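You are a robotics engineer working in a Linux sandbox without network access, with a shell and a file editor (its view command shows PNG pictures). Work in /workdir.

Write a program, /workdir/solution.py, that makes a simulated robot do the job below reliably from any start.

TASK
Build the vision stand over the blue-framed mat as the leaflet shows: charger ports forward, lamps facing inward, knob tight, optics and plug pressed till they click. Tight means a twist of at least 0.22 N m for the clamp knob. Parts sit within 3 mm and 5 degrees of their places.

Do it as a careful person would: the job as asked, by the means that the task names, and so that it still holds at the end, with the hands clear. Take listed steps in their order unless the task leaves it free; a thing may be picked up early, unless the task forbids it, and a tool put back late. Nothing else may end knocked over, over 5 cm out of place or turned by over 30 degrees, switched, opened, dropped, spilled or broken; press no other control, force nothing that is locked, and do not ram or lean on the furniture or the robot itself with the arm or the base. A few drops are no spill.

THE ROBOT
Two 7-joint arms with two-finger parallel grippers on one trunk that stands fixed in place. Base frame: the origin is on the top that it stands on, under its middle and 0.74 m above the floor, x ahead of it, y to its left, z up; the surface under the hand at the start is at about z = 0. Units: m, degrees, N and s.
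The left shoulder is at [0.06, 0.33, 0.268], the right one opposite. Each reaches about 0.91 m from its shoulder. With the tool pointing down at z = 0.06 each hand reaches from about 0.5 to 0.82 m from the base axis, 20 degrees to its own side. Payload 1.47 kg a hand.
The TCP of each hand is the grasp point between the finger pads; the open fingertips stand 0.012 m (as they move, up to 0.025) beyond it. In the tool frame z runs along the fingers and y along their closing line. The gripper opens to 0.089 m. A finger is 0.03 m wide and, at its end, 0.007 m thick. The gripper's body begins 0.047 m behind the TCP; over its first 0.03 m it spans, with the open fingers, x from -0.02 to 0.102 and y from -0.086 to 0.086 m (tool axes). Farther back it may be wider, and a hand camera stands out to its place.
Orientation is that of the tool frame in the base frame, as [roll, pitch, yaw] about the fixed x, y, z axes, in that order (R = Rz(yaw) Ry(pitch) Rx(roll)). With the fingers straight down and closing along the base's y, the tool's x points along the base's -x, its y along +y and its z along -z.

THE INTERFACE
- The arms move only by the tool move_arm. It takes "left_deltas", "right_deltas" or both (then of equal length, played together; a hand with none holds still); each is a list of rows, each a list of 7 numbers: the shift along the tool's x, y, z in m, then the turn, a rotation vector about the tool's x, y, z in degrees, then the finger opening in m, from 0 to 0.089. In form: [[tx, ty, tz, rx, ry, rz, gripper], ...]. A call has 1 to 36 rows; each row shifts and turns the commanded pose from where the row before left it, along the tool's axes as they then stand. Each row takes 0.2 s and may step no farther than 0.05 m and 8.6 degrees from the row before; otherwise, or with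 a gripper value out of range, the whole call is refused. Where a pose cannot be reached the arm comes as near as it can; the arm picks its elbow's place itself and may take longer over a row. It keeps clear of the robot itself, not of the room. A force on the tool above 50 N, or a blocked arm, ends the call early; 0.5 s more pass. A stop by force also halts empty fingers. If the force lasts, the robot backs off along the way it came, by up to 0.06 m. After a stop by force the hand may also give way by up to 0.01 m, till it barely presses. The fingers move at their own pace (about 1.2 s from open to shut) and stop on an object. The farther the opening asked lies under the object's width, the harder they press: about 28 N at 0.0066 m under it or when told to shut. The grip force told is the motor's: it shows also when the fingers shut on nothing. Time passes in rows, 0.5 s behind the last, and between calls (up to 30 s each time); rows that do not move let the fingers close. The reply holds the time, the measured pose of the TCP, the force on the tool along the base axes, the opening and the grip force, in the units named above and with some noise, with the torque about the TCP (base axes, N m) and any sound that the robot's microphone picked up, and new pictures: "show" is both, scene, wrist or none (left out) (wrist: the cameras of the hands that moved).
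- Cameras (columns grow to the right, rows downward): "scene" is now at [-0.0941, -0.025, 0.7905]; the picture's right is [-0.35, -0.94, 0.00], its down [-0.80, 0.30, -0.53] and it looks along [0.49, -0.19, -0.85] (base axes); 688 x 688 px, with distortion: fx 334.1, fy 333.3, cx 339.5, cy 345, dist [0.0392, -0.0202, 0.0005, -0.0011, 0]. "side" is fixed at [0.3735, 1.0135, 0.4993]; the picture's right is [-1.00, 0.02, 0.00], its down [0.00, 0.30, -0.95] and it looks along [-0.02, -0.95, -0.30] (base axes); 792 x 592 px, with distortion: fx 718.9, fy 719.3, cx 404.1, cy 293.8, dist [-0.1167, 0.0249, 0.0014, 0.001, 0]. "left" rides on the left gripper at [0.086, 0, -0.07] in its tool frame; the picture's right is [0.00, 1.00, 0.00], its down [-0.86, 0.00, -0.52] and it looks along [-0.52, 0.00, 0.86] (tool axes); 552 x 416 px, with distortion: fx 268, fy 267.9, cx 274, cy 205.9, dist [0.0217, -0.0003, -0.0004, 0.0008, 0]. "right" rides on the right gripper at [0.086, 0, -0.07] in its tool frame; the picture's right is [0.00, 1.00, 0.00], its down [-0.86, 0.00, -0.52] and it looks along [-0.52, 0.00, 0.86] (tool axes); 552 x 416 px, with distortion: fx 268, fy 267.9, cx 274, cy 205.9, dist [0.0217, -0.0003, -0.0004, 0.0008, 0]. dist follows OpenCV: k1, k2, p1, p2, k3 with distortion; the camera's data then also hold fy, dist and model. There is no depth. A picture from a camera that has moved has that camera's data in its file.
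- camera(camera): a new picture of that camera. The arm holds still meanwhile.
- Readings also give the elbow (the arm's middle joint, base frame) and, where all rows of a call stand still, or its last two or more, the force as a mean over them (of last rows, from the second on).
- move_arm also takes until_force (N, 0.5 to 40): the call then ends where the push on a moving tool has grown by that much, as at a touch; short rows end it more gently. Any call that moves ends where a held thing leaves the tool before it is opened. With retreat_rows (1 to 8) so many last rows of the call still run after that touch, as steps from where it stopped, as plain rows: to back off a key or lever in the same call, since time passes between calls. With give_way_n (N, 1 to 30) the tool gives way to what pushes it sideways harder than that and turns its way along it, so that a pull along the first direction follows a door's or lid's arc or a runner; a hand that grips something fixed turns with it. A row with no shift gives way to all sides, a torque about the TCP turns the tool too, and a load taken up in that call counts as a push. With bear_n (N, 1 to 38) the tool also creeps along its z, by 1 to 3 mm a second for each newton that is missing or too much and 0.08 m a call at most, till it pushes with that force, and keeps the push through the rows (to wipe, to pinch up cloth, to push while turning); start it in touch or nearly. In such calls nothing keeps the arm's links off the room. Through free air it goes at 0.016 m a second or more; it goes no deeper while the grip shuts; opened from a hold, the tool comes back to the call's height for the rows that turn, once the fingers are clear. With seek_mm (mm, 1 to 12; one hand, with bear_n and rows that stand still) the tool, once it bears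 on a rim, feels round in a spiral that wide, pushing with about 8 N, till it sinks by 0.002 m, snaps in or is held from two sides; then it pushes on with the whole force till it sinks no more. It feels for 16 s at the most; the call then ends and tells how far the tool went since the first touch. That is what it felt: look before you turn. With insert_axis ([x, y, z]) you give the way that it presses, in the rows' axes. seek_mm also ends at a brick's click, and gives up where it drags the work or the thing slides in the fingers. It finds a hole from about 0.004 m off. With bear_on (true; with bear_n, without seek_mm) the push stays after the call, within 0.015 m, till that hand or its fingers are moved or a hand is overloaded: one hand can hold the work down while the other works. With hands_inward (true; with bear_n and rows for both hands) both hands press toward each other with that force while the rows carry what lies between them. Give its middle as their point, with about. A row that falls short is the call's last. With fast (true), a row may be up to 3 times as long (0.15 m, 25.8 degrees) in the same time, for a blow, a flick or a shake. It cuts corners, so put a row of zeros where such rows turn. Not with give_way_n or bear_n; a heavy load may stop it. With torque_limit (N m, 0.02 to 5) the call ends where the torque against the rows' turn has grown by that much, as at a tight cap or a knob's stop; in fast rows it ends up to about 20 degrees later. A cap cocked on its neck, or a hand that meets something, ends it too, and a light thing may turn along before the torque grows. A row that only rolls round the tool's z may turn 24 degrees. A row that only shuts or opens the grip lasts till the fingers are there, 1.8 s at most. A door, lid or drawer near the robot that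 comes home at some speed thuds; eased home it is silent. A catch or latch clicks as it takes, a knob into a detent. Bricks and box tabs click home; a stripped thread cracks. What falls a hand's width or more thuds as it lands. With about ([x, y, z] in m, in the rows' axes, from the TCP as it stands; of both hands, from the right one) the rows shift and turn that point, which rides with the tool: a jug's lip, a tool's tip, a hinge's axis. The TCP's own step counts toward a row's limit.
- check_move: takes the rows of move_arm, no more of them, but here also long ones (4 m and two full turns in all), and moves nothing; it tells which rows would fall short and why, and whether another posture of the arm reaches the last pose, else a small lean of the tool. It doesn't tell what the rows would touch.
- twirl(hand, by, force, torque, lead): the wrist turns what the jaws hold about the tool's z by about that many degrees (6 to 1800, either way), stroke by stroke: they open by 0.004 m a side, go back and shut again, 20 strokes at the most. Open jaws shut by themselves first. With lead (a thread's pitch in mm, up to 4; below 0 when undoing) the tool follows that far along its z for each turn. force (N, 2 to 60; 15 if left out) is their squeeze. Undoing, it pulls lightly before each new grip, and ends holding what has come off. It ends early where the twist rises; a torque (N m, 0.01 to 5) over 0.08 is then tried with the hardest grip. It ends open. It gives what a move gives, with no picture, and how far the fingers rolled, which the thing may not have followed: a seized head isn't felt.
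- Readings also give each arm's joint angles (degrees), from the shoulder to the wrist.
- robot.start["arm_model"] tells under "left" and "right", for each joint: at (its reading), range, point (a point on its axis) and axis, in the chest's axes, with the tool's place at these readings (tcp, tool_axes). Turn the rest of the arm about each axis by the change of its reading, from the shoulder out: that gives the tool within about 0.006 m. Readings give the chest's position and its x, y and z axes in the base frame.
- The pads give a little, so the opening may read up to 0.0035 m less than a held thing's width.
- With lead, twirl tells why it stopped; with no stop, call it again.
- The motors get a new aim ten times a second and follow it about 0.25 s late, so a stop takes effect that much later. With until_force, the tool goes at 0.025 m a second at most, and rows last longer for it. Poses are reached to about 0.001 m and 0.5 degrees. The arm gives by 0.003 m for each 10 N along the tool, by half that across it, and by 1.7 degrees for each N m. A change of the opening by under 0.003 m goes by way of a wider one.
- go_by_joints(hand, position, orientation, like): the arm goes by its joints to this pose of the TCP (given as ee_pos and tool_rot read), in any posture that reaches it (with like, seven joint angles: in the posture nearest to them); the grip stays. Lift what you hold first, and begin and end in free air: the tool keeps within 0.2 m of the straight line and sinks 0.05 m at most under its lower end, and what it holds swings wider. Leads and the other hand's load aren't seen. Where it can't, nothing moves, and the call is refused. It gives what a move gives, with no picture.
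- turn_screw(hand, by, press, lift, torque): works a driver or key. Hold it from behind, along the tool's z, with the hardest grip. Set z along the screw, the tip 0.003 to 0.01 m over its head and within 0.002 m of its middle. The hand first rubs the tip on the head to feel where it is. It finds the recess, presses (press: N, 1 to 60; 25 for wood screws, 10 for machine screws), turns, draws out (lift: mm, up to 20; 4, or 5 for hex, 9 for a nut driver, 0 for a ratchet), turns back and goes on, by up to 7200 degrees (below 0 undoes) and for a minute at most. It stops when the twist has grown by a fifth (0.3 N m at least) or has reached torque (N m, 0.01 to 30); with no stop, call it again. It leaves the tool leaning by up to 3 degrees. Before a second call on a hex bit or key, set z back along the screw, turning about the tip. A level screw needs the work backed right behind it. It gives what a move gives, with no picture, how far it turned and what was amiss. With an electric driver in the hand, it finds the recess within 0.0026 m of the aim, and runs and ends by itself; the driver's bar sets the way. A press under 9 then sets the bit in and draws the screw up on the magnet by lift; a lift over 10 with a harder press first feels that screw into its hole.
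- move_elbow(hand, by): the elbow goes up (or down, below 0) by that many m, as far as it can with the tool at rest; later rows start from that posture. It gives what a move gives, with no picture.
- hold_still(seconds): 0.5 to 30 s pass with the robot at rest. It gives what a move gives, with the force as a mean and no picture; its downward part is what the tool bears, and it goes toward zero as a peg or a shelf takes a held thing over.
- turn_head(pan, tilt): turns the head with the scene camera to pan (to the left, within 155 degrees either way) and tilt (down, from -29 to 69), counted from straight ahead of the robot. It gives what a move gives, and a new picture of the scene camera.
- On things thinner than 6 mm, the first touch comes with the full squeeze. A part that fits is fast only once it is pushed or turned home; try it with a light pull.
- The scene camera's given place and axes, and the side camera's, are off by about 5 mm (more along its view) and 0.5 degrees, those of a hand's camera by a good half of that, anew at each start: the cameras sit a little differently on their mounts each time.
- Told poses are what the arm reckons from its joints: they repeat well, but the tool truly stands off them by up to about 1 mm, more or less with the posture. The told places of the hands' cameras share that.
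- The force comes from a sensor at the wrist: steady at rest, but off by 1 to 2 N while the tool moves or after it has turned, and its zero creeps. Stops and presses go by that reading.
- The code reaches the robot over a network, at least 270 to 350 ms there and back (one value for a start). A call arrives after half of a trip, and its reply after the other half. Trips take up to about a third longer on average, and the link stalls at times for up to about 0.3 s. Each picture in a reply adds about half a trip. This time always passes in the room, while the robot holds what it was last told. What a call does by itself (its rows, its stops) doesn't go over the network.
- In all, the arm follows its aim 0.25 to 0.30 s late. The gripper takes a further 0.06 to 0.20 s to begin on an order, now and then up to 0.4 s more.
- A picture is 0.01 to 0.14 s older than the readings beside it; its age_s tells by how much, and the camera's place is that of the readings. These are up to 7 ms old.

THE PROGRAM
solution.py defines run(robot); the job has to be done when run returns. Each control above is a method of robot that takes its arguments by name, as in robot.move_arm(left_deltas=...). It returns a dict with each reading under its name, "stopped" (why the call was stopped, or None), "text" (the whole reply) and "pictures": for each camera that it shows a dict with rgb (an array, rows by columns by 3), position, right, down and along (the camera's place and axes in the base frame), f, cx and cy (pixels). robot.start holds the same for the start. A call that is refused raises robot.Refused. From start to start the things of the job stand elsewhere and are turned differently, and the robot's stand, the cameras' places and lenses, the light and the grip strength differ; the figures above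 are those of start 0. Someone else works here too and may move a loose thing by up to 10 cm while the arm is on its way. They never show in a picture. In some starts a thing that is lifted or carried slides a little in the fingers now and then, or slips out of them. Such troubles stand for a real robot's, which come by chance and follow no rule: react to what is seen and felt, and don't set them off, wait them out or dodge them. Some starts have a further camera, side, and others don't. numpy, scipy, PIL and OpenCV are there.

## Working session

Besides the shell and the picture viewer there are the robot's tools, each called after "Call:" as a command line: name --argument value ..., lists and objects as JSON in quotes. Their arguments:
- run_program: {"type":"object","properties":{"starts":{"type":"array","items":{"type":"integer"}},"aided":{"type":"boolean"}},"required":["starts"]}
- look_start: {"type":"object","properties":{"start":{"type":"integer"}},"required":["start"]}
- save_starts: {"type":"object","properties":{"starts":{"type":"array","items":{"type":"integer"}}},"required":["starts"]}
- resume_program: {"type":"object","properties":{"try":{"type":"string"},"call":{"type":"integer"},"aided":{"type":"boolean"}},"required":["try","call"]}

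Start 0 reads:
clock: 0.0
left_ee_pos: [0.3871, -0.0587, 0.2883]
left_tool_rot: [-180.0, 0.0, 180.0]
left_contact_force: [0.0, 0.0, 0.0]
left_ft_torque: [0.0, 0.0, 0.0]
left_gripper_width: 0.0888
left_grip_force: 0.0
left_joint angles: [41.0, 5.8, 9.5, 100.2, -1.0, 74.1, -129.4]
left_elbow: [0.115, 0.2699, 0.554]
right_ee_pos: [0.3421, -0.5215, 0.3687]
right_tool_rot: [180.0, 0.0, -179.9]
right_contact_force: [0.0, 0.0, 0.0]
right_ft_torque: [0.0, 0.0, 0.0]
right_gripper_width: 0.0888
right_grip_force: 0.1
right_joint angles: [-58.5, -27.6, 17.8, 118.4, 8.1, 88.1, 137.1]
right_elbow: [0.026, -0.2441, 0.5508]
chest position: [0.0, -0.0, 0.2681]
chest axes: [[1.0, 0.0004, 0.0], [-0.0004, 1.0, 0.0], [0.0, 0.0, 1.0]]
head pan, tilt: [-20.7, 58.3]
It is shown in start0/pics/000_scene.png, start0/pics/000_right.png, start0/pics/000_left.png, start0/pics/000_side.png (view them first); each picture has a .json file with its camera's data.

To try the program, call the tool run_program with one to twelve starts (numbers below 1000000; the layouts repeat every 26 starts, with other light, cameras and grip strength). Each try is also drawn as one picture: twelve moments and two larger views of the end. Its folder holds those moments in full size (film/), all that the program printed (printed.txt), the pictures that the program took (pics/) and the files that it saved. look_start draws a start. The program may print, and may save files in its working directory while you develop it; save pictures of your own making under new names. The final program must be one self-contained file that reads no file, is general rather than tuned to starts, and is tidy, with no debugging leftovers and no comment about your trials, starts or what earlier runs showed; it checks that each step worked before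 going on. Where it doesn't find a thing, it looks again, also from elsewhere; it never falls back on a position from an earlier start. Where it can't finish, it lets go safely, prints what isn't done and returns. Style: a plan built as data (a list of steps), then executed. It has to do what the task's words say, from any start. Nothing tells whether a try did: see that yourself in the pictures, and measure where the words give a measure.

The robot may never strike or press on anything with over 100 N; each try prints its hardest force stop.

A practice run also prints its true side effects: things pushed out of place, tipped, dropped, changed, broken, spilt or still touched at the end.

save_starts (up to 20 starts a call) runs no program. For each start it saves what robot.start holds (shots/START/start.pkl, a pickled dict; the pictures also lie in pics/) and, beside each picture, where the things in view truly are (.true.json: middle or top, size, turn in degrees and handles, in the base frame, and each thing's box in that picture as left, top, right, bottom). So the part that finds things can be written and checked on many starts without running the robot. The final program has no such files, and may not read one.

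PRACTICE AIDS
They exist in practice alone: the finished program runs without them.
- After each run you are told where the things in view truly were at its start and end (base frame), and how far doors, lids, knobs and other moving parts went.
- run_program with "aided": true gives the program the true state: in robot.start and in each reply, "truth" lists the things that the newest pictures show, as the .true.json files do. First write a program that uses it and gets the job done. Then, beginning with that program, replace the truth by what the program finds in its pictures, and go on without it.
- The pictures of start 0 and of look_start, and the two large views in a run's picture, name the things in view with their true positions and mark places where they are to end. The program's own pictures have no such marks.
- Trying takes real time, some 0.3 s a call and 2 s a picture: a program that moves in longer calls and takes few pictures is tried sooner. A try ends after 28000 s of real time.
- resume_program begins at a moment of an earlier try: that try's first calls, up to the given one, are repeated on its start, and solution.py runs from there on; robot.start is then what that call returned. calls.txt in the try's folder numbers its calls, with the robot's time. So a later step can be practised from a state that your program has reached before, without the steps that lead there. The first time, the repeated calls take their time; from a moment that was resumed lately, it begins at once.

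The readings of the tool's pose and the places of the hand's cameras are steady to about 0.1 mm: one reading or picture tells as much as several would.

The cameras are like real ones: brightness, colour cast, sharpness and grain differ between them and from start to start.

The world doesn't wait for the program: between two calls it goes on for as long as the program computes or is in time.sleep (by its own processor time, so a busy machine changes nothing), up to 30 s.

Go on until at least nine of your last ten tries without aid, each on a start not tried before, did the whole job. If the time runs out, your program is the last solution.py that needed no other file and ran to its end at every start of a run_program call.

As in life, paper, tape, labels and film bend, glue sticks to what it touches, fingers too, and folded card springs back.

```bash
cd /workdir; ls -laR . | head -50; for f in start0/pics/*.json; do echo $f; cat $f; echo; done; nproc; free -g; python3 -c "import cv2, scipy, numpy; print(cv2.__version__, scipy.__version__, numpy.__version__)"; pip list 2>/dev/null
```

```text
.:
total 16
drwxr-xr-x  4 agent agent 4096 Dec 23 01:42 .
drwxr-xr-x 22 root  root  4096 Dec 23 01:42 ..
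drwxr-xr-x  2 agent agent 4096 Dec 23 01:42 pics
drwxr-xr-x  3 agent agent 4096 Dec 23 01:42 start0

./pics:
total 8
drwxr-xr-x 2 agent agent 4096 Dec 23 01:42 .
drwxr-xr-x 4 agent agent 4096 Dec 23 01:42 ..

./start0:
total 12
drwxr-xr-x 3 agent agent 4096 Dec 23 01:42 .
drwxr-xr-x 4 agent agent 4096 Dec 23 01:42 ..
drwxr-xr-x 2 agent agent 4096 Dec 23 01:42 pics

./start0/pics:
total 1956
drwxr-xr-x 2 agent agent   4096 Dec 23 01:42 .
drwxr-xr-x 3 agent agent   4096 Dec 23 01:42 ..
-rw-r--r-- 1 agent agent    275 Jan  1  1970 000_left.json
-rw-r--r-- 1 agent agent 344960 Jan  1  1970 000_left.png
-rw-r--r-- 1 agent agent    272 Jan  1  1970 000_right.json
-rw-r--r-- 1 agent agent 275137 Jan  1  1970 000_right.png
-rw-r--r-- 1 agent agent    278 Jan  1  1970 000_scene.json
-rw-r--r-- 1 agent agent 685965 Jan  1  1970 000_scene.png
-rw-r--r-- 1 agent agent    272 Jan  1  1970 000_side.json
-rw-r--r-- 1 agent agent 660159 Jan  1  1970 000_side.png
start0/pics/000_left.json
{"position": [0.3004, -0.0595, 0.3578], "right": [0.0002, 1.0, 0.0003], "down": [0.8556, -0.0003, 0.5176], "along": [0.5176, 0.0002, -0.8557], "f": 268.0, "cx": 274.0, "cy": 205.9, "fy": 267.9, "dist": [0.0217, -0.0003, -0.0004, 0.0008, 0], "model": "radial", "age_s": 0.105}
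start0/pics/000_right.json
{"position": [0.2562, -0.5228, 0.4381], "right": [-0.0008, 1.0, 0.0011], "down": [0.8562, 0.0, 0.5167], "along": [0.5167, 0.0013, -0.8562], "f": 268.0, "cx": 274.0, "cy": 205.9, "fy": 267.9, "dist": [0.0217, -0.0003, -0.0004, 0.0008, 0], "model": "radial", "age_s": 0.094}
start0/pics/000_scene.json
{"position": [-0.0941, -0.025, 0.7905], "right": [-0.3533, -0.9355, 0.0], "down": [-0.7961, 0.3006, -0.5252], "along": [0.4913, -0.1856, -0.851], "f": 334.1, "cx": 339.5, "cy": 345.0, "fy": 333.3, "dist": [0.0392, -0.0202, 0.0005, -0.0011, 0], "model": "radial", "age_s": 0.114}
start0/pics/000_side.json
{"position": [0.3735, 1.0135, 0.4993], "right": [-0.9999, 0.0158, 0.0], "down": [0.0047, 0.3, -0.9539], "along": [-0.0151, -0.9538, -0.3001], "f": 718.9, "cx": 404.1, "cy": 293.8, "fy": 719.3, "dist": [-0.1167, 0.0249, 0.0014, 0.001, 0], "model": "radial", "age_s": 0.113}
2
               total        used        free      shared  buff/cache   available
Mem:               3           0           3           0           0           3
Swap:              0           0           0
4.12.0 1.16.1 2.3.5
```

View /workdir/start0/pics/000_scene.png

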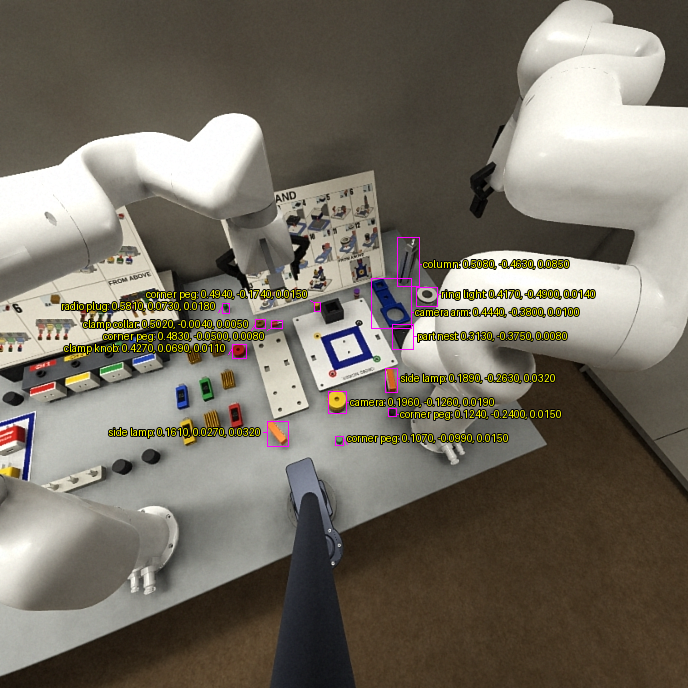

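View /workdir/start0/pics/000_right.png

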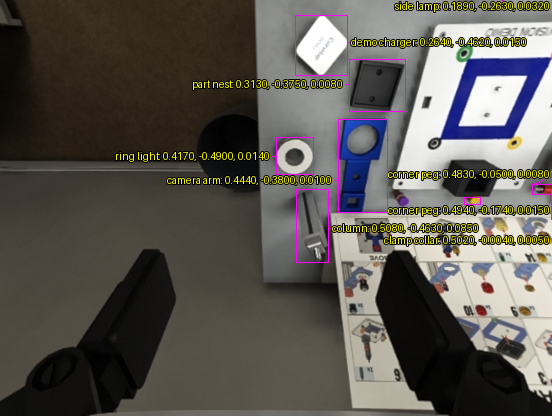

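View /workdir/start0/pics/000_left.png

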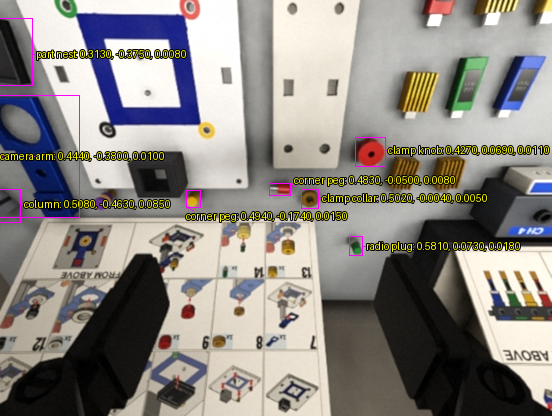

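View /workdir/start0/pics/000_side.png

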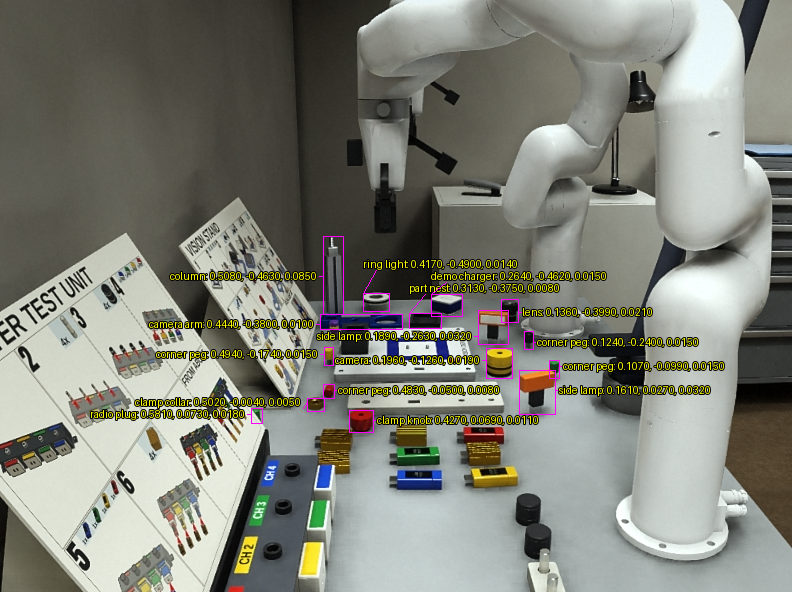

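Call:
save_starts --starts '[0,1,2,3,4,5,6,7,8,9,10,11,12]'

```text
shots/0: start.pkl, pics/000_scene.true.json, pics/000_right.true.json, pics/000_left.true.json, pics/000_side.true.json
shots/1: start.pkl, pics/000_scene.true.json, pics/000_right.true.json, pics/000_left.true.json, pics/000_side.true.json
shots/2: start.pkl, pics/000_scene.true.json, pics/000_right.true.json, pics/000_left.true.json, pics/000_side.true.json
shots/3: start.pkl, pics/000_scene.true.json, pics/000_right.true.json, pics/000_left.true.json, pics/000_side.true.json
shots/4: start.pkl, pics/000_scene.true.json, pics/000_right.true.json, pics/000_left.true.json, pics/000_side.true.json
shots/5: start.pkl, pics/000_scene.true.json, pics/000_right.true.json, pics/000_left.true.json, pics/000_side.true.json
shots/6: start.pkl, pics/000_scene.true.json, pics/000_right.true.json, pics/000_left.true.json, pics/000_side.true.json
shots/7: start.pkl, pics/000_scene.true.json, pics/000_right.true.json, pics/000_left.true.json, pics/000_side.true.json
shots/8: start.pkl, pics/000_scene.true.json, pics/000_right.true.json, pics/000_left.true.json, pics/000_side.true.json
shots/9: start.pkl, pics/000_scene.true.json, pics/000_right.true.json, pics/000_left.true.json, pics/000_side.true.json
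shots/10: start.pkl, pics/000_scene.true.json, pics/000_right.true.json, pics/000_left.true.json, pics/000_side.true.json
shots/11: start.pkl, pics/000_scene.true.json, pics/000_right.true.json, pics/000_left.true.json, pics/000_side.true.json
shots/12: start.pkl, pics/000_scene.true.json, pics/000_right.true.json, pics/000_left.true.json, pics/000_side.true.json
```

Call:
save_starts --starts '[13,14,15,16,17,18,19,20,21,22,23,24,25]'

```text
shots/13: start.pkl, pics/000_scene.true.json, pics/000_right.true.json, pics/000_left.true.json, pics/000_side.true.json
shots/14: start.pkl, pics/000_scene.true.json, pics/000_right.true.json, pics/000_left.true.json, pics/000_side.true.json
shots/15: start.pkl, pics/000_scene.true.json, pics/000_right.true.json, pics/000_left.true.json, pics/000_side.true.json
shots/16: start.pkl, pics/000_scene.true.json, pics/000_right.true.json, pics/000_left.true.json, pics/000_side.true.json
shots/17: start.pkl, pics/000_scene.true.json, pics/000_right.true.json, pics/000_left.true.json, pics/000_side.true.json
shots/18: start.pkl, pics/000_scene.true.json, pics/000_right.true.json, pics/000_left.true.json, pics/000_side.true.json
shots/19: start.pkl, pics/000_scene.true.json, pics/000_right.true.json, pics/000_left.true.json, pics/000_side.true.json
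shots/20: start.pkl, pics/000_scene.true.json, pics/000_right.true.json, pics/000_left.true.json, pics/000_side.true.json
shots/21: start.pkl, pics/000_scene.true.json, pics/000_right.true.json, pics/000_left.true.json, pics/000_side.true.json
shots/22: start.pkl, pics/000_scene.true.json, pics/000_right.true.json, pics/000_left.true.json, pics/000_side.true.json
shots/23: start.pkl, pics/000_scene.true.json, pics/000_right.true.json, pics/000_left.true.json, pics/000_side.true.json
shots/24: start.pkl, pics/000_scene.true.json, pics/000_right.true.json, pics/000_left.true.json, pics/000_side.true.json
shots/25: start.pkl, pics/000_scene.true.json, pics/000_right.true.json, pics/000_left.true.json, pics/000_side.true.json
```

```bash
cd /workdir; ls shots/0/pics; cat shots/0/pics/000_side.true.json; python3 -c "
import pickle
d=pickle.load(open('shots/0/start.pkl','rb'))
for k,v in d.items():
    if k!='pictures': print(k, repr(v)[:2500])
print({k:[kk for kk in v] for k,v in d['pictures'].items()})
"
```

```text
000_left.json
000_left.png
000_left.true.json
000_right.json
000_right.png
000_right.true.json
000_scene.json
000_scene.png
000_scene.true.json
000_side.json
000_side.png
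000_side.true.json
{"time_s": 0.0, "things": [{"name": "corner peg", "centre": [0.483, -0.05, 0.008], "size": [0.016, 0.016, 0.03], "yaw": -5.0, "tilt": 90, "foot_top_z": [-0.003, 0.019], "box": [323, 384, 334, 398]}, {"name": "corner peg", "centre": [0.107, -0.099, 0.015], "size": [0.016, 0.016, 0.03], "yaw": 7.0, "tilt": 0, "foot_top_z": [0.0, 0.03], "box": [549, 360, 559, 378]}, {"name": "corner peg", "centre": [0.494, -0.174, 0.015], "size": [0.016, 0.016, 0.03], "yaw": 38.0, "tilt": 0, "foot_top_z": [0.0, 0.03], "box": [324, 347, 333, 365]}, {"name": "corner peg", "centre": [0.124, -0.24, 0.015], "size": [0.016, 0.016, 0.03], "yaw": 175.0, "tilt": 0, "foot_top_z": [0.0, 0.03], "box": [524, 331, 533, 349]}, {"name": "side lamp", "centre": [0.161, 0.027, 0.032], "size": [0.016, 0.054, 0.064], "yaw": -69.0, "tilt": 0, "foot_top_z": [0.0, 0.064], "box": [519, 370, 555, 414]}, {"name": "side lamp", "centre": [0.189, -0.263, 0.032], "size": [0.016, 0.054, 0.064], "yaw": 74.0, "tilt": 0, "foot_top_z": [0.0, 0.064], "box": [478, 310, 508, 344]}, {"name": "part nest", "centre": [0.313, -0.375, 0.008], "size": [0.06, 0.062, 0.016], "yaw": 85.0, "tilt": 0, "foot_top_z": [0.0, 0.016], "box": [409, 313, 441, 328]}, {"name": "demo charger", "centre": [0.264, -0.462, 0.015], "size": [0.052, 0.05, 0.03], "yaw": -38.0, "tilt": 0, "foot_top_z": [0.0, 0.03], "box": [431, 294, 462, 316]}, {"name": "column", "centre": [0.508, -0.463, 0.085], "size": [0.03, 0.03, 0.169], "yaw": -66.0, "tilt": 0, "foot_top_z": [0.0, 0.169], "box": [323, 236, 343, 314]}, {"name": "camera arm", "centre": [0.444, -0.38, 0.01], "size": [0.066, 0.166, 0.019], "yaw": -90.0, "tilt": 0, "foot_top_z": [0.0, 0.019], "box": [320, 314, 402, 329]}, {"name": "clamp collar", "centre": [0.502, -0.004, 0.005], "size": [0.026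, 0.026, 0.01], "yaw": -19.0, "tilt": 0, "foot_top_z": [0.0, 0.01], "box": [307, 398, 324, 411]}, {"name": "clamp knob", "centre": [0.427, 0.069, 0.011], "size": [0.034, 0.034, 0.022], "yaw": 0.0, "tilt": 0, "foot_top_z": [0.0, 0.022], "box": [349, 410, 373, 432]}, {"name": "ring light", "centre": [0.417, -0.49, 0.014], "size": [0.058, 0.058, 0.027], "yaw": -71.0, "tilt": 0, "foot_top_z": [0.0, 0.027], "box": [363, 293, 389, 311]}, {"name": "lens", "centre": [0.136, -0.399, 0.021], "size": [0.036, 0.036, 0.042], "yaw": -124.0, "tilt": 0, "foot_top_z": [0.0, 0.042], "box": [501, 299, 518, 322]}, {"name": "camera", "centre": [0.196, -0.126, 0.019], "size": [0.044, 0.044, 0.037], "yaw": 54.0, "tilt": 0, "foot_top_z": [0.0, 0.037], "box": [486, 348, 512, 378]}, {"name": "radio plug", "centre": [0.581, 0.073, 0.018], "size": [0.016, 0.016, 0.035], "yaw": -50.0, "tilt": 0, "foot_top_z": [0.0, 0.035], "box": [251, 408, 262, 423]}]}stopped None
text 'clock: 0.0\nleft_ee_pos: [0.3871, -0.0587, 0.2883]\nleft_tool_rot: [-180.0, 0.0, 180.0]\nleft_contact_force: [0.0, 0.0, 0.0]\nleft_ft_torque: [0.0, 0.0, 0.0]\nleft_gripper_width: 0.0888\nleft_grip_force: 0.0\nleft_joint angles: [41.0, 5.8, 9.5, 100.2, -1.0, 74.1, -129.4]\nleft_elbow: [0.115, 0.2699, 0.554]\nright_ee_pos: [0.3421, -0.5215, 0.3687]\nright_tool_rot: [180.0, 0.0, -179.9]\nright_contact_force: [0.0, 0.0, 0.0]\nright_ft_torque: [0.0, 0.0, 0.0]\nright_gripper_width: 0.0888\nright_grip_force: 0.1\nright_joint angles: [-58.5, -27.6, 17.8, 118.4, 8.1, 88.1, 137.1]\nright_elbow: [0.026, -0.2441, 0.5508]\nchest position: [0.0, -0.0, 0.2681]\nchest axes: [[1.0, 0.0004, 0.0], [-0.0004, 1.0, 0.0], [0.0, 0.0, 1.0]]\nhead pan, tilt: [-20.7, 58.3]'
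clock 0.0
left_ee_pos [0.3871, -0.0587, 0.2883]
left_tool_rot [-180.0, 0.0, 180.0]
left_contact_force [0.0, 0.0, 0.0]
left_ft_torque [0.0, 0.0, 0.0]
left_gripper_width 0.0888
left_grip_force 0.0
left_joint angles [41.0, 5.8, 9.5, 100.2, -1.0, 74.1, -129.4]
left_elbow [0.115, 0.2699, 0.554]
right_ee_pos [0.3421, -0.5215, 0.3687]
right_tool_rot [180.0, 0.0, -179.9]
right_contact_force [0.0, 0.0, 0.0]
right_ft_torque [0.0, 0.0, 0.0]
right_gripper_width 0.0888
right_grip_force 0.1
right_joint angles [-58.5, -27.6, 17.8, 118.4, 8.1, 88.1, 137.1]
right_elbow [0.026, -0.2441, 0.5508]
chest position [0.0, -0.0, 0.2681]
chest axes [[1.0, 0.0004, 0.0], [-0.0004, 1.0, 0.0], [0.0, 0.0, 1.0]]
head pan, tilt [-20.7, 58.3]
arm_model {'left': {'at': [40.96, 5.78, 9.46, 100.21, -0.99, 74.05, -129.36], 'range': [[-175.0, 175.0], [-116.0, 118.0], [-175.0, 175.0], [-3.0, 181.0], [-175.0, 175.0], [-95.0, 178.0], [-175.0, 175.0]], 'point': [[0.06, 0.33, 0.0], [0.06, 0.33, 0.0], [0.0823, 0.3107, 0.2915], [0.1155, 0.2704, 0.2863], [0.3389, 0.0001, 0.267], [0.3389, 0.0001, 0.267], [0.3871, -0.0587, 0.17]], 'axis': [[0.0, 0.0, -1.0], [0.6555, 0.7552, 0.0], [-0.076, 0.066, -0.9949], [0.7701, 0.6377, -0.0166], [-0.6099, 0.7436, 0.2741], [0.7732, 0.6341, 0.0001], [-0.0005, 0.0005, 1.0]], 'slides': [False, False, False, False, False, False, False], 'tcp': [0.3872, -0.0588, 0.0202], 'tool_axes': [[-1.0, 0.0, -0.0005], [0.0, 1.0, -0.0005], [0.0005, -0.0005, -1.0]]}, 'right': {'at': [-58.46, -27.6, 17.84, 118.45, 8.15, 88.05, 137.14], 'range': [[-175.0, 175.0], [-116.0, 118.0], [-175.0, 175.0], [-3.0, 181.0], [-175.0, 175.0], [-95.0, 178.0], [-175.0, 175.0]], 'point': [[0.06, -0.33, 0.0], [0.06, -0.33, 0.0], [-0.011, -0.2143, 0.2597], [0.0258, -0.2436, 0.2828], [0.2863, -0.47, 0.3478], [0.2863, -0.47, 0.3478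], [0.342, -0.5217, 0.2507]], 'axis': [[0.0, 0.0, 1.0], [0.8522, 0.5232, 0.0], [-0.2424, 0.3949, 0.8862], [0.6693, 0.7294, -0.1419], [0.733, -0.6793, -0.0343], [0.6797, 0.7335, -0.0003], [-0.0004, 0.0, -1.0]], 'slides': [False, False, False, False, False, False, False], 'tcp': [0.342, -0.5217, 0.1009], 'tool_axes': [[-1.0, -0.0006, 0.0004], [-0.0006, 1.0, 0.0], [-0.0004, 0.0, -1.0]]}}
{'scene': ['position', 'right', 'down', 'along', 'f', 'cx', 'cy', 'fy', 'dist', 'model', 'age_s', 'rgb'], 'right': ['position', 'right', 'down', 'along', 'f', 'cx', 'cy', 'fy', 'dist', 'model', 'age_s', 'rgb'], 'left': ['position', 'right', 'down', 'along', 'f', 'cx', 'cy', 'fy', 'dist', 'model', 'age_s', 'rgb'], 'side': ['position', 'right', 'down', 'along', 'f', 'cx', 'cy', 'fy', 'dist', 'model', 'age_s', 'rgb']}
```

```bash
cd /workdir; cat > lay.py <<'E'
import json,glob,pickle
import numpy as np
def truth(s):
    out=[]
    for f in glob.glob(f'shots/{s}/pics/*.true.json'):
        for t in json.load(open(f))['things']:
            if not any(o['name']==t['name'] and o['centre']==t['centre'] for o in out): out.append(t)
    return out
if __name__=='__main__':
    import collections
    D=collections.defaultdict(list)
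    for s in range(26):
        T=truth(s)
        d=pickle.load(open(f'shots/{s}/start.pkl','rb'))
        print(s,len(T),d['left_ee_pos'],d['right_ee_pos'],d['head pan, tilt'],[ (t['name'],t['tilt']) for t in T if t.get('tilt',0)])
        for t in T: D[t['name']].append(t['centre']+[t['yaw']]+t['size'])
    for k,v in D.items():
        v=np.array(v); print(k,len(v),v.min(0),v.max(0))
E
python3 lay.py
python3 -c "
from PIL import Image
W=Image.new('RGB',(4*480,3*360))
for i in range(12):
    im=Image.open(f'/workdir/shots/{i+1}/pics/000_scene.png').crop((130,190,530,490)).resize((480,360))
    W.paste(im,((i%4)*480,(i//4)*360))
W.save('/workdir/pics/a.png')
"
```

```text
0 16 [0.3871, -0.0587, 0.2883] [0.3421, -0.5215, 0.3687] [-20.7, 58.3] [('corner peg', 90)]
1 16 [0.3838, 0.0745, 0.3359] [0.3861, -0.2553, 0.3148] [-13.0, 65.7] [('corner peg', 90)]
2 16 [0.3167, -0.0489, 0.3689] [0.0693, -0.7302, 0.3603] [-32.1, 57.2] [('corner peg', 90), ('corner peg', 90)]
3 16 [0.4615, 0.0291, 0.304] [0.4127, -0.4904, 0.2902] [-11.3, 61.8] []
4 16 [0.3901, -0.0304, 0.3207] [0.4306, -0.4741, 0.2827] [-29.0, 59.4] [('corner peg', 90)]
5 16 [0.3868, 0.0604, 0.3021] [0.3755, -0.2701, 0.3177] [-9.7, 57.0] [('corner peg', 90), ('corner peg', 90), ('side lamp', 82), ('radio plug', 94)]
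6 16 [0.4627, 0.0047, 0.2701] [0.4153, -0.4881, 0.2865] [-25.4, 61.1] [('corner peg', 90)]
7 16 [0.3194, 0.0284, 0.3689] [0.3454, -0.4115, 0.3663] [-15.4, 61.9] [('side lamp', 78)]
8 16 [0.4622, -0.0237, 0.2865] [0.4331, -0.3299, 0.2859] [-12.5, 60.8] []
9 16 [0.3812, 0.0903, 0.3589] [0.3924, -0.246, 0.3045] [4.9, 68.5] [('side lamp', 64)]
10 16 [0.3871, -0.0593, 0.2813] [0.4412, -0.4644, 0.2686] [-18.6, 60.8] []
11 16 [0.4556, -0.0807, 0.2626] [0.3619, -0.5292, 0.3369] [-7.9, 62.2] []
12 16 [0.463, 0.0071, 0.2744] [0.3597, -0.3943, 0.3289] [-18.8, 61.4] [('side lamp', 72)]
13 16 [0.3173, -0.042, 0.3692] [0.3739, -0.5207, 0.3208] [-18.4, 58.4] [('corner peg', 90)]
14 16 [0.3187, -0.0331, 0.3691] [0.3989, -0.502, 0.2686] [-36.1, 56.8] [('corner peg', 90), ('corner peg', 90)]
15 16 [0.3765, 0.1082, 0.3081] [0.434, -0.3299, 0.3087] [-5.4, 62.4] [('corner peg', 90)]
16 16 [0.4618, -0.0333, 0.239] [0.1863, -0.7101, 0.2828] [-35.6, 58.8] []
17 16 [0.3886, -0.0476, 0.3201] [0.4628, -0.4568, 0.3294] [-7.7, 62.7] [('corner peg', 90), ('side lamp', 48)]
18 16 [0.3168, -0.0437, 0.3693] [0.0683, -0.7305, 0.312] [-33.2, 58.1] [('corner peg', 90)]
19 16 [0.5186, 0.0244, 0.2621] [0.4804, -0.3852, 0.3065] [-14.0, 61.5] [('corner peg', 90), ('corner peg', 90)]
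20 16 [0.4617, -0.026, 0.319] [0.5496, -0.3302, 0.3193] [-40.3, 53.3] []
21 16 [0.4622, -0.0252, 0.3353] [0.3539, -0.3926, 0.3397] [-17.9, 58.7] []
22 16 [0.4564, -0.0773, 0.282] [0.3639, -0.5433, 0.3679] [-30.9, 60.3] [('corner peg', 90)]
23 16 [0.451, 0.1042, 0.2699] [0.4414, -0.3497, 0.2936] [-6.2, 63.1] []
24 16 [0.3198, -0.0243, 0.3687] [0.3434, -0.3785, 0.3486] [-21.2, 57.4] []
25 16 [0.381, 0.0893, 0.3059] [0.3837, -0.2581, 0.3536] [-19.2, 65.5] [('corner peg', 90)]
corner peg 104 [ 5.40e-02 -4.38e-01  8.00e-03 -1.78e+02  1.60e-02  1.60e-02  3.00e-02] [5.79e-01 2.51e-01 1.90e-02 1.80e+02 1.60e-02 1.60e-02 3.00e-02]
side lamp 52 [ 6.60e-02 -4.67e-01  1.40e-02 -1.79e+02  1.60e-02  5.40e-02  6.40e-02] [5.71e-01 2.18e-01 3.60e-02 1.67e+02 1.60e-02 5.40e-02 6.40e-02]
part nest 26 [ 4.20e-02 -5.86e-01  8.00e-03 -1.77e+02  6.00e-02  6.20e-02  1.60e-02] [4.77e-01 2.00e-02 8.00e-03 1.77e+02 6.00e-02 6.20e-02 1.60e-02]
demo charger 26 [ 5.70e-02 -6.36e-01  1.50e-02 -1.76e+02  5.20e-02  5.00e-02  3.00e-02] [3.76e-01 2.00e-03 1.50e-02 1.78e+02 5.20e-02 5.00e-02 3.00e-02]
column 26 [ 1.26e-01 -6.71e-01  8.50e-02 -1.78e+02  3.00e-02  3.00e-02  1.69e-01] [ 6.59e-01 -1.32e-01  8.50e-02  1.78e+02  3.00e-02  3.00e-02  1.69e-01]
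camera arm 26 [ 3.58e-01 -5.77e-01  1.00e-02 -9.60e+01  6.60e-02  1.66e-01  1.90e-02] [ 5.71e-01 -2.15e-01  1.00e-02  1.75e+02  6.60e-02  1.66e-01  1.90e-02]
clamp collar 26 [ 7.00e-02 -2.65e-01  5.00e-03 -1.62e+02  2.60e-02  2.60e-02  1.00e-02] [5.43e-01 2.74e-01 5.00e-03 1.77e+02 2.60e-02 2.60e-02 1.00e-02]
clamp knob 26 [ 8.40e-02 -2.69e-01  1.10e-02 -1.76e+02  3.40e-02  3.40e-02  2.20e-02] [5.41e-01 2.09e-01 1.10e-02 1.52e+02 3.40e-02 3.40e-02 2.20e-02]
ring light 26 [ 2.40e-02 -6.71e-01  1.40e-02 -1.77e+02  5.80e-02  5.80e-02  2.70e-02] [ 6.14e-01 -1.06e-01  1.40e-02  1.70e+02  5.80e-02  5.80e-02  2.70e-02]
lens 26 [ 1.36e-01 -5.72e-01  2.10e-02 -1.24e+02  3.60e-02  3.60e-02  4.20e-02] [ 6.27e-01 -2.15e-01  2.10e-02  1.79e+02  3.60e-02  3.60e-02  4.20e-02]
camera 26 [ 6.70e-02 -5.85e-01  1.90e-02 -1.67e+02  4.40e-02  4.40e-02  3.70e-02] [ 5.20e-01 -1.70e-02  1.90e-02  1.45e+02  4.40e-02  4.40e-02  3.70e-02]
radio plug 26 [ 1.04e-01 -3.19e-01  8.00e-03 -1.74e+02  1.60e-02  1.60e-02  3.50e-02] [5.81e-01 2.14e-01 2.30e-02 1.77e+02 1.60e-02 1.60e-02 3.50e-02]
```

View /workdir/pics/a.png

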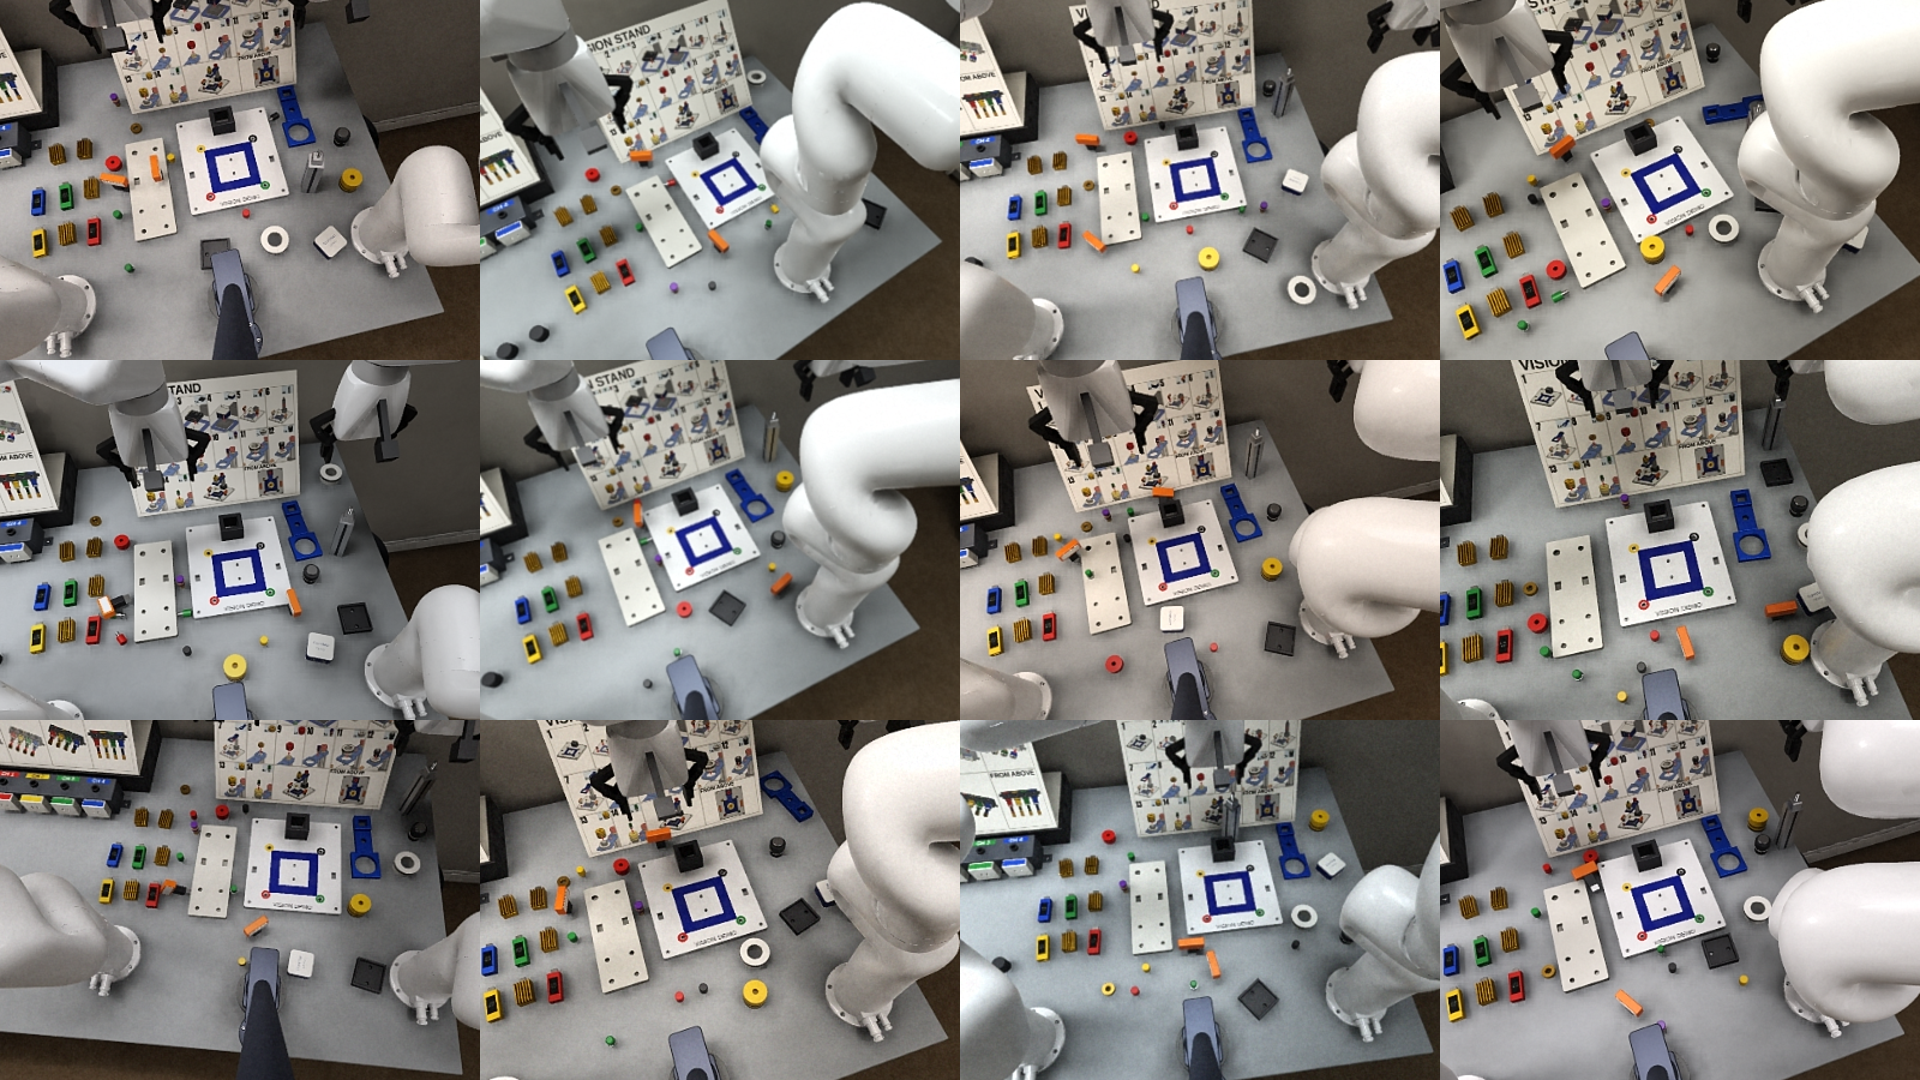

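```bash
cd /workdir; mkdir -p dev; cat > dev/base0.py <<'E'
import numpy as np, cv2, pickle, time
from scipy.spatial.transform import Rotation as Rot
def rpy(v): return Rot.from_euler('xyz',v,degrees=True).as_matrix()
def rv(v): return Rot.from_rotvec(np.array(v,float),degrees=True).as_matrix()
def down(yaw): return rv([0,0,yaw])@np.diag([-1.,1,-1])
CAMP=np.array([0.086,0,-0.07]); CAMR=np.array([[0,1,0],[-0.8557,0,-0.5174],[-0.5174,0,0.8557]]).T
class Arm:
    def __init__(s,robot,h):
        s.r=robot; s.h=h; s.upd(robot.start); s.p=s.mp.copy(); s.R=s.mR.copy(); s.g=min(0.089,s.w)
    def upd(s,o):
        h=s.h; s.o=o; s.mp=np.array(o[h+'_ee_pos']); s.mR=rpy(o[h+'_tool_rot']); s.w=o[h+'_gripper_width']; s.f=np.array(o[h+'_contact_force']); s.q=np.array(o[h+'_joint angles']); s.t=np.array(o[h+'_ft_torque'])
    def go(s,p=None,R=None,g=None,step=0.03,ang=8,**kw):
        p=s.p if p is None else np.array(p,float); R=s.R if R is None else R; g=s.g if g is None else g
        w=Rot.from_matrix(s.R.T@R).as_rotvec(degrees=True)
        n=int(max(1,np.ceil(np.linalg.norm(p-s.p)/step),np.ceil(np.linalg.norm(w)/ang)))
        rows=[];Rc=s.R
        for i in range(n):
            rows.append([float(x) for x in [*(Rc.T@(p-s.p)/n),*(w/n),g]]); Rc=Rc@rv(w/n)
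        s.p=p;s.R=R;s.g=g
        for i in range(0,n,36):
            o=s.r.move_arm(**{s.h+'_deltas':rows[i:i+36]},**kw); s.upd(o)
            if o['stopped']: print('STOP',o['stopped']); s.p=s.mp.copy(); s.R=s.mR.copy(); break
        return o
    def err(s): return np.round((s.mp-s.p)*1000,2), np.round(Rot.from_matrix(s.mR@s.R.T).as_rotvec(degrees=True),2)
    def view(s,target,R,d):
        c=np.array(target)-R@CAMR[:,2]*d
        return s.go(c-R@CAMP,R)
    def pic(s):
        o=s.r.camera(camera=s.h); return o['pictures'][s.h]
E
cat > dev/e1.py <<'E'
def run(robot):
    L=Arm(robot,'left'); Rr=Arm(robot,'right')
    print([m for m in dir(robot) if not m.startswith('_')])
    print(robot.start.get('truth'))
    R=rv([0,-24,0])@down(0)
    Rr.go([0.3,-0.6,0.4])
    P=[]
    def lp(y,s): return np.array([0.54+s*np.cos(np.radians(55)),y,s*np.sin(np.radians(55))])
    o=L.view(lp(-0.2,0.17),R,0.27); print(o['text'],L.err()); P.append(L.pic())
    for s in (0.24,0.16,0.085):
        for y in (-0.07,-0.2,-0.33):
            o=L.view(lp(y,s),R,0.155); print(L.err(),L.q,o['clock']); P.append(L.pic())
    pickle.dump(P,open('leaf.pkl','wb'))
E
cat dev/base0.py dev/e1.py > solution.py
```

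```text
(no output)
```

Call:
run_program --starts '[0]' --aided true

```text
start 0: the program ran to its end; ended at 29 s after 21 calls; force stops 0; side effects: none; picture: runs/003_start0/film.png
truly, at the start (base frame, m): corner peg middle [0.483, -0.05, 0.008], turned -5.0 degrees; corner peg middle [0.107, -0.099, 0.015], turned 7.0 degrees; corner peg middle [0.494, -0.174, 0.015], turned 38.0 degrees; corner peg middle [0.124, -0.24, 0.015], turned 175.0 degrees; side lamp middle [0.161, 0.027, 0.032], turned -69.0 degrees; side lamp middle [0.189, -0.263, 0.032], turned 74.0 degrees; part nest middle [0.313, -0.375, 0.008], turned 85.0 degrees; demo charger middle [0.264, -0.462, 0.015], turned -38.0 degrees; column middle [0.508, -0.463, 0.085], turned -66.0 degrees; camera arm middle [0.444, -0.38, 0.01], turned -90.0 degrees; clamp collar middle [0.502, -0.004, 0.005], turned -19.0 degrees; clamp knob middle [0.427, 0.069, 0.011], turned 0.0 degrees; ring light middle [0.417, -0.49, 0.014], turned -71.0 degrees; lens middle [0.136, -0.399, 0.021], turned -124.0 degrees; camera middle [0.196, -0.126, 0.019], turned 54.0 degrees; radio plug middle [0.581, 0.073, 0.018], turned -50.0 degrees
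truly, at the end (base frame, m): corner peg middle [0.483, -0.05, 0.008], turned -5.0 degrees; corner peg middle [0.107, -0.099, 0.015], turned 7.0 degrees; corner peg middle [0.494, -0.174, 0.015], turned 38.0 degrees; corner peg middle [0.124, -0.24, 0.015], turned 175.0 degrees; side lamp middle [0.161, 0.027, 0.032], turned -69.0 degrees; side lamp middle [0.189, -0.263, 0.032], turned 74.0 degrees; part nest middle [0.313, -0.375, 0.008], turned 85.0 degrees; demo charger middle [0.264, -0.462, 0.015], turned -38.0 degrees; column middle [0.508, -0.463, 0.085], turned -66.0 degrees; camera arm middle [0.444, -0.38, 0.01], turned -90.0 degrees; clamp collar middle [0.502, -0.004, 0.005], turned -19.0 degrees; clamp knob middle [0.427, 0.069, 0.011], turned 0.0 degrees; ring light middle [0.417, -0.49, 0.014], turned -71.0 degrees; lens middle [0.136, -0.399, 0.021], turned -124.0 degrees; camera middle [0.196, -0.126, 0.019], turned 54.0 degrees; radio plug middle [0.581, 0.073, 0.018], turned -50.0 degrees
ame': 'ring light', 'centre': [0.417, -0.49, 0.014], 'size': [0.058, 0.058, 0.027], 'yaw': -71.0, 'tilt': 0, 'foot_top_z': [0.0, 0.027]}, {'name': 'lens', 'centre': [0.136, -0.399, 0.021], 'size': [0.036, 0.036, 0.042], 'yaw': -124.0, 'tilt': 0, 'foot_top_z': [0.0, 0.042]}, {'name': 'camera', 'centre': [0.196, -0.126, 0.019], 'size': [0.044, 0.044, 0.037], 'yaw': 54.0, 'tilt': 0, 'foot_top_z': [0.0, 0.037]}, {'name': 'radio plug', 'centre': [0.581, 0.073, 0.018], 'size': [0.016, 0.016, 0.035], 'yaw': -50.0, 'tilt': 0, 'foot_top_z': [0.0, 0.035]}]
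clock: 4.0
left_ee_pos: [0.5227, -0.201, 0.2651]
left_tool_rot: [179.9, 24.2, -179.9]
left_contact_force: [0.4, -0.2, 0.3]
left_ft_torque: [0.02, 0.05, 0.01]
left_gripper_width: 0.0888
left_grip_force: 0.1
left_joint angles: [51.0, 37.2, 6.1, 64.7, -25.8, 66.2, -116.4]
left_elbow: [0.1928, 0.1571, 0.4699]
right_ee_pos: [0.2998, -0.6, 0.3997]
right_tool_rot: [180.0, 0.0, -179.9]
right_contact_force: [-0.1, 0.0, -0.2]
right_ft_torque: [-0.02, -0.01, 0.01]
right_gripper_width: 0.0888
right_grip_force: 0.1
right_joint angles: [-61.9, -21.3, 10.2, 109.4, 3.7, 91.6, 127.7]
right_elbow: [0.041, -0.2742, 0.5599]
left joints allow a turn about the tool's z of: [60.0, -320.0]
chest position: [0.0, -0.0, 0.2681]
chest axes: [[1.0, 0.0, 0.0], [0.0, 1.0, 0.0], [0.0, 0.0, 1.0]]
head pan, tilt: [-20.7, 58.3] (array([-0.25, -1.  ,  0.57]), array([ 0.09, -0.2 ,  0.14]))
(array([ 0.32, -0.1 ,  0.22]), array([-0. , -0.2, -0. ])) [  33.8   36.3    6.1   68.8  -21.8   57.4 -132.9] 7.0
(array([-0.68, 47.2 , -0.48]), array([ 0.,  0., -0.])) [  42.9   63.6    4.6   21.2  -21.    78.2 -134.4] 9.5
(array([-1.080e+00,  1.765e+02, -8.000e-02]), array([-0.09,  0.  , -0.04])) [  43.    62.8    4.4   22.7  -20.9   77.5 -134.1] 11.3
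(array([ -0.8 , 176.3 ,  -0.64]), array([-0.18, -0.1 , -0.18])) [  10.9   13.2   13.7  115.1  -23.8   31.7 -138.4] 15.1
(array([ -1.  , 176.4 ,  -0.64]), array([-0.09,  0.  , -0.14])) [  23.2   25.6   15.1   96.7  -30.6   42.4 -124.3] 17.6
(array([-1.000e+00,  1.769e+02,  6.000e-02]), array([-0.09,  0.  , -0.14])) [  36.5   44.4   15.1   66.1  -33.1   57.1 -119.2] 20.0
(array([ -0.58, 176.  ,  -1.01]), array([-0.18, -0.3 , -0.18])) [  11.9   13.2   12.8  126.1  -34.5   22.  -126.3] 23.6
(array([  0.32, 176.3 ,  -0.91]), array([-0. , -0.2, -0. ])) [  26.2   24.7   12.6  108.   -37.2   33.4 -114.3] 26.1
(array([ -0.38, 176.4 ,  -0.91]), array([-0. , -0.1, -0. ])) [  37.7   41.4   14.    80.8  -37.3   47.5 -109.9] 28.6
```

```bash
cd /workdir; ls runs/003_start0 runs/003_start0/pics runs/003_start0/film; head -c 900 runs/003_start0/printed.txt; echo; cat runs/003_start0/calls.txt | cut -c1-200 | head; cat > dev/mont.py <<'E'
import sys,numpy as np,cv2
def mont(ims,cols,path,scale=1.0,flip=False):
    ims=[cv2.resize(np.ascontiguousarray(i[::-1,::-1] if flip else i),None,fx=scale,fy=scale,interpolation=cv2.INTER_CUBIC if scale>1 else cv2.INTER_AREA) for i in ims]
    h=max(i.shape[0] for i in ims); w=max(i.shape[1] for i in ims)
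    rows=(len(ims)+cols-1)//cols
    W=np.zeros((rows*h,cols*w,3),np.uint8)
    for k,i in enumerate(ims):
        if i.ndim==2: i=np.dstack([i]*3)
        W[(k//cols)*h:(k//cols)*h+i.shape[0],(k%cols)*w:(k%cols)*w+i.shape[1]]=i
    cv2.imwrite(path,W[:,:,::-1])
E
python3 -c "
import sys; sys.path.insert(0,'dev')
from mont import *; import pickle
P=pickle.load(open('runs/003_start0/leaf.pkl','rb'))
mont([P[i]['rgb'] for i in (0,1,2,6)],2,'pics/a.png',1.7,True)"
```

```text
runs/003_start0:
calls.txt
film
film.png
leaf.pkl
pics
printed.txt
solution.py

runs/003_start0/film:
00_0s.png
01_0s.png
02_7s.png
03_7s.png
04_15s.png
05_15s.png
06_20s.png
07_20s.png
08_26s.png
09_26s.png
10_29s.png
11_29s.png

runs/003_start0/pics:
000_left.json
000_left.png
000_right.json
000_right.png
000_scene.json
000_scene.png
000_side.json
000_side.png
003_left.json
003_left.png
006_left.json
006_left.png
008_left.json
008_left.png
010_left.json
010_left.png
013_left.json
013_left.png
015_left.json
015_left.png
017_left.json
017_left.png
020_left.json
020_left.png
023_left.json
023_left.png
025_left.json
025_left.png
['Refused', 'start']
[{'name': 'corner peg', 'centre': [0.483, -0.05, 0.008], 'size': [0.016, 0.016, 0.03], 'yaw': -5.0, 'tilt': 90, 'foot_top_z': [-0.003, 0.019]}, {'name': 'corner peg', 'centre': [0.107, -0.099, 0.015], 'size': [0.016, 0.016, 0.03], 'yaw': 7.0, 'tilt': 0, 'foot_top_z': [0.0, 0.03]}, {'name': 'corner peg', 'centre': [0.494, -0.174, 0.015], 'size': [0.016, 0.016, 0.03], 'yaw': 38.0, 'tilt': 0, 'foot_top_z': [0.0, 0.03]}, {'name': 'corner peg', 'centre': [0.124, -0.24, 0.015], 'size': [0.016, 0.016, 0.03], 'yaw': 175.0, 'tilt': 0, 'foot_top_z': [0.0, 0.03]}, {'name': 'side lamp', 'centre': [0.161, 0.027, 0.032], 'size': [0.016, 0.054, 0.064], 'yaw': -69.0, 'tilt':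 0, 'foot_top_z': [0.0, 0.064]}, {'name': 'side lamp', 'centre': [0.189, -0.263, 0.032], 'size': [0.016, 0.054, 0.064], 'yaw': 74.0, 'tilt': 0, 'foot_top_z': [0.0, 0.064]}, {'name': 'part nest', 'centre': [0.313,
1 1.6 s move_arm
2 4.0 s move_arm
3 4.4 s camera
4 7.0 s move_arm
5 7.4 s camera
6 9.5 s move_arm
7 9.9 s camera
8 11.3 s move_arm
9 11.7 s camera
10 15.1 s move_arm
```

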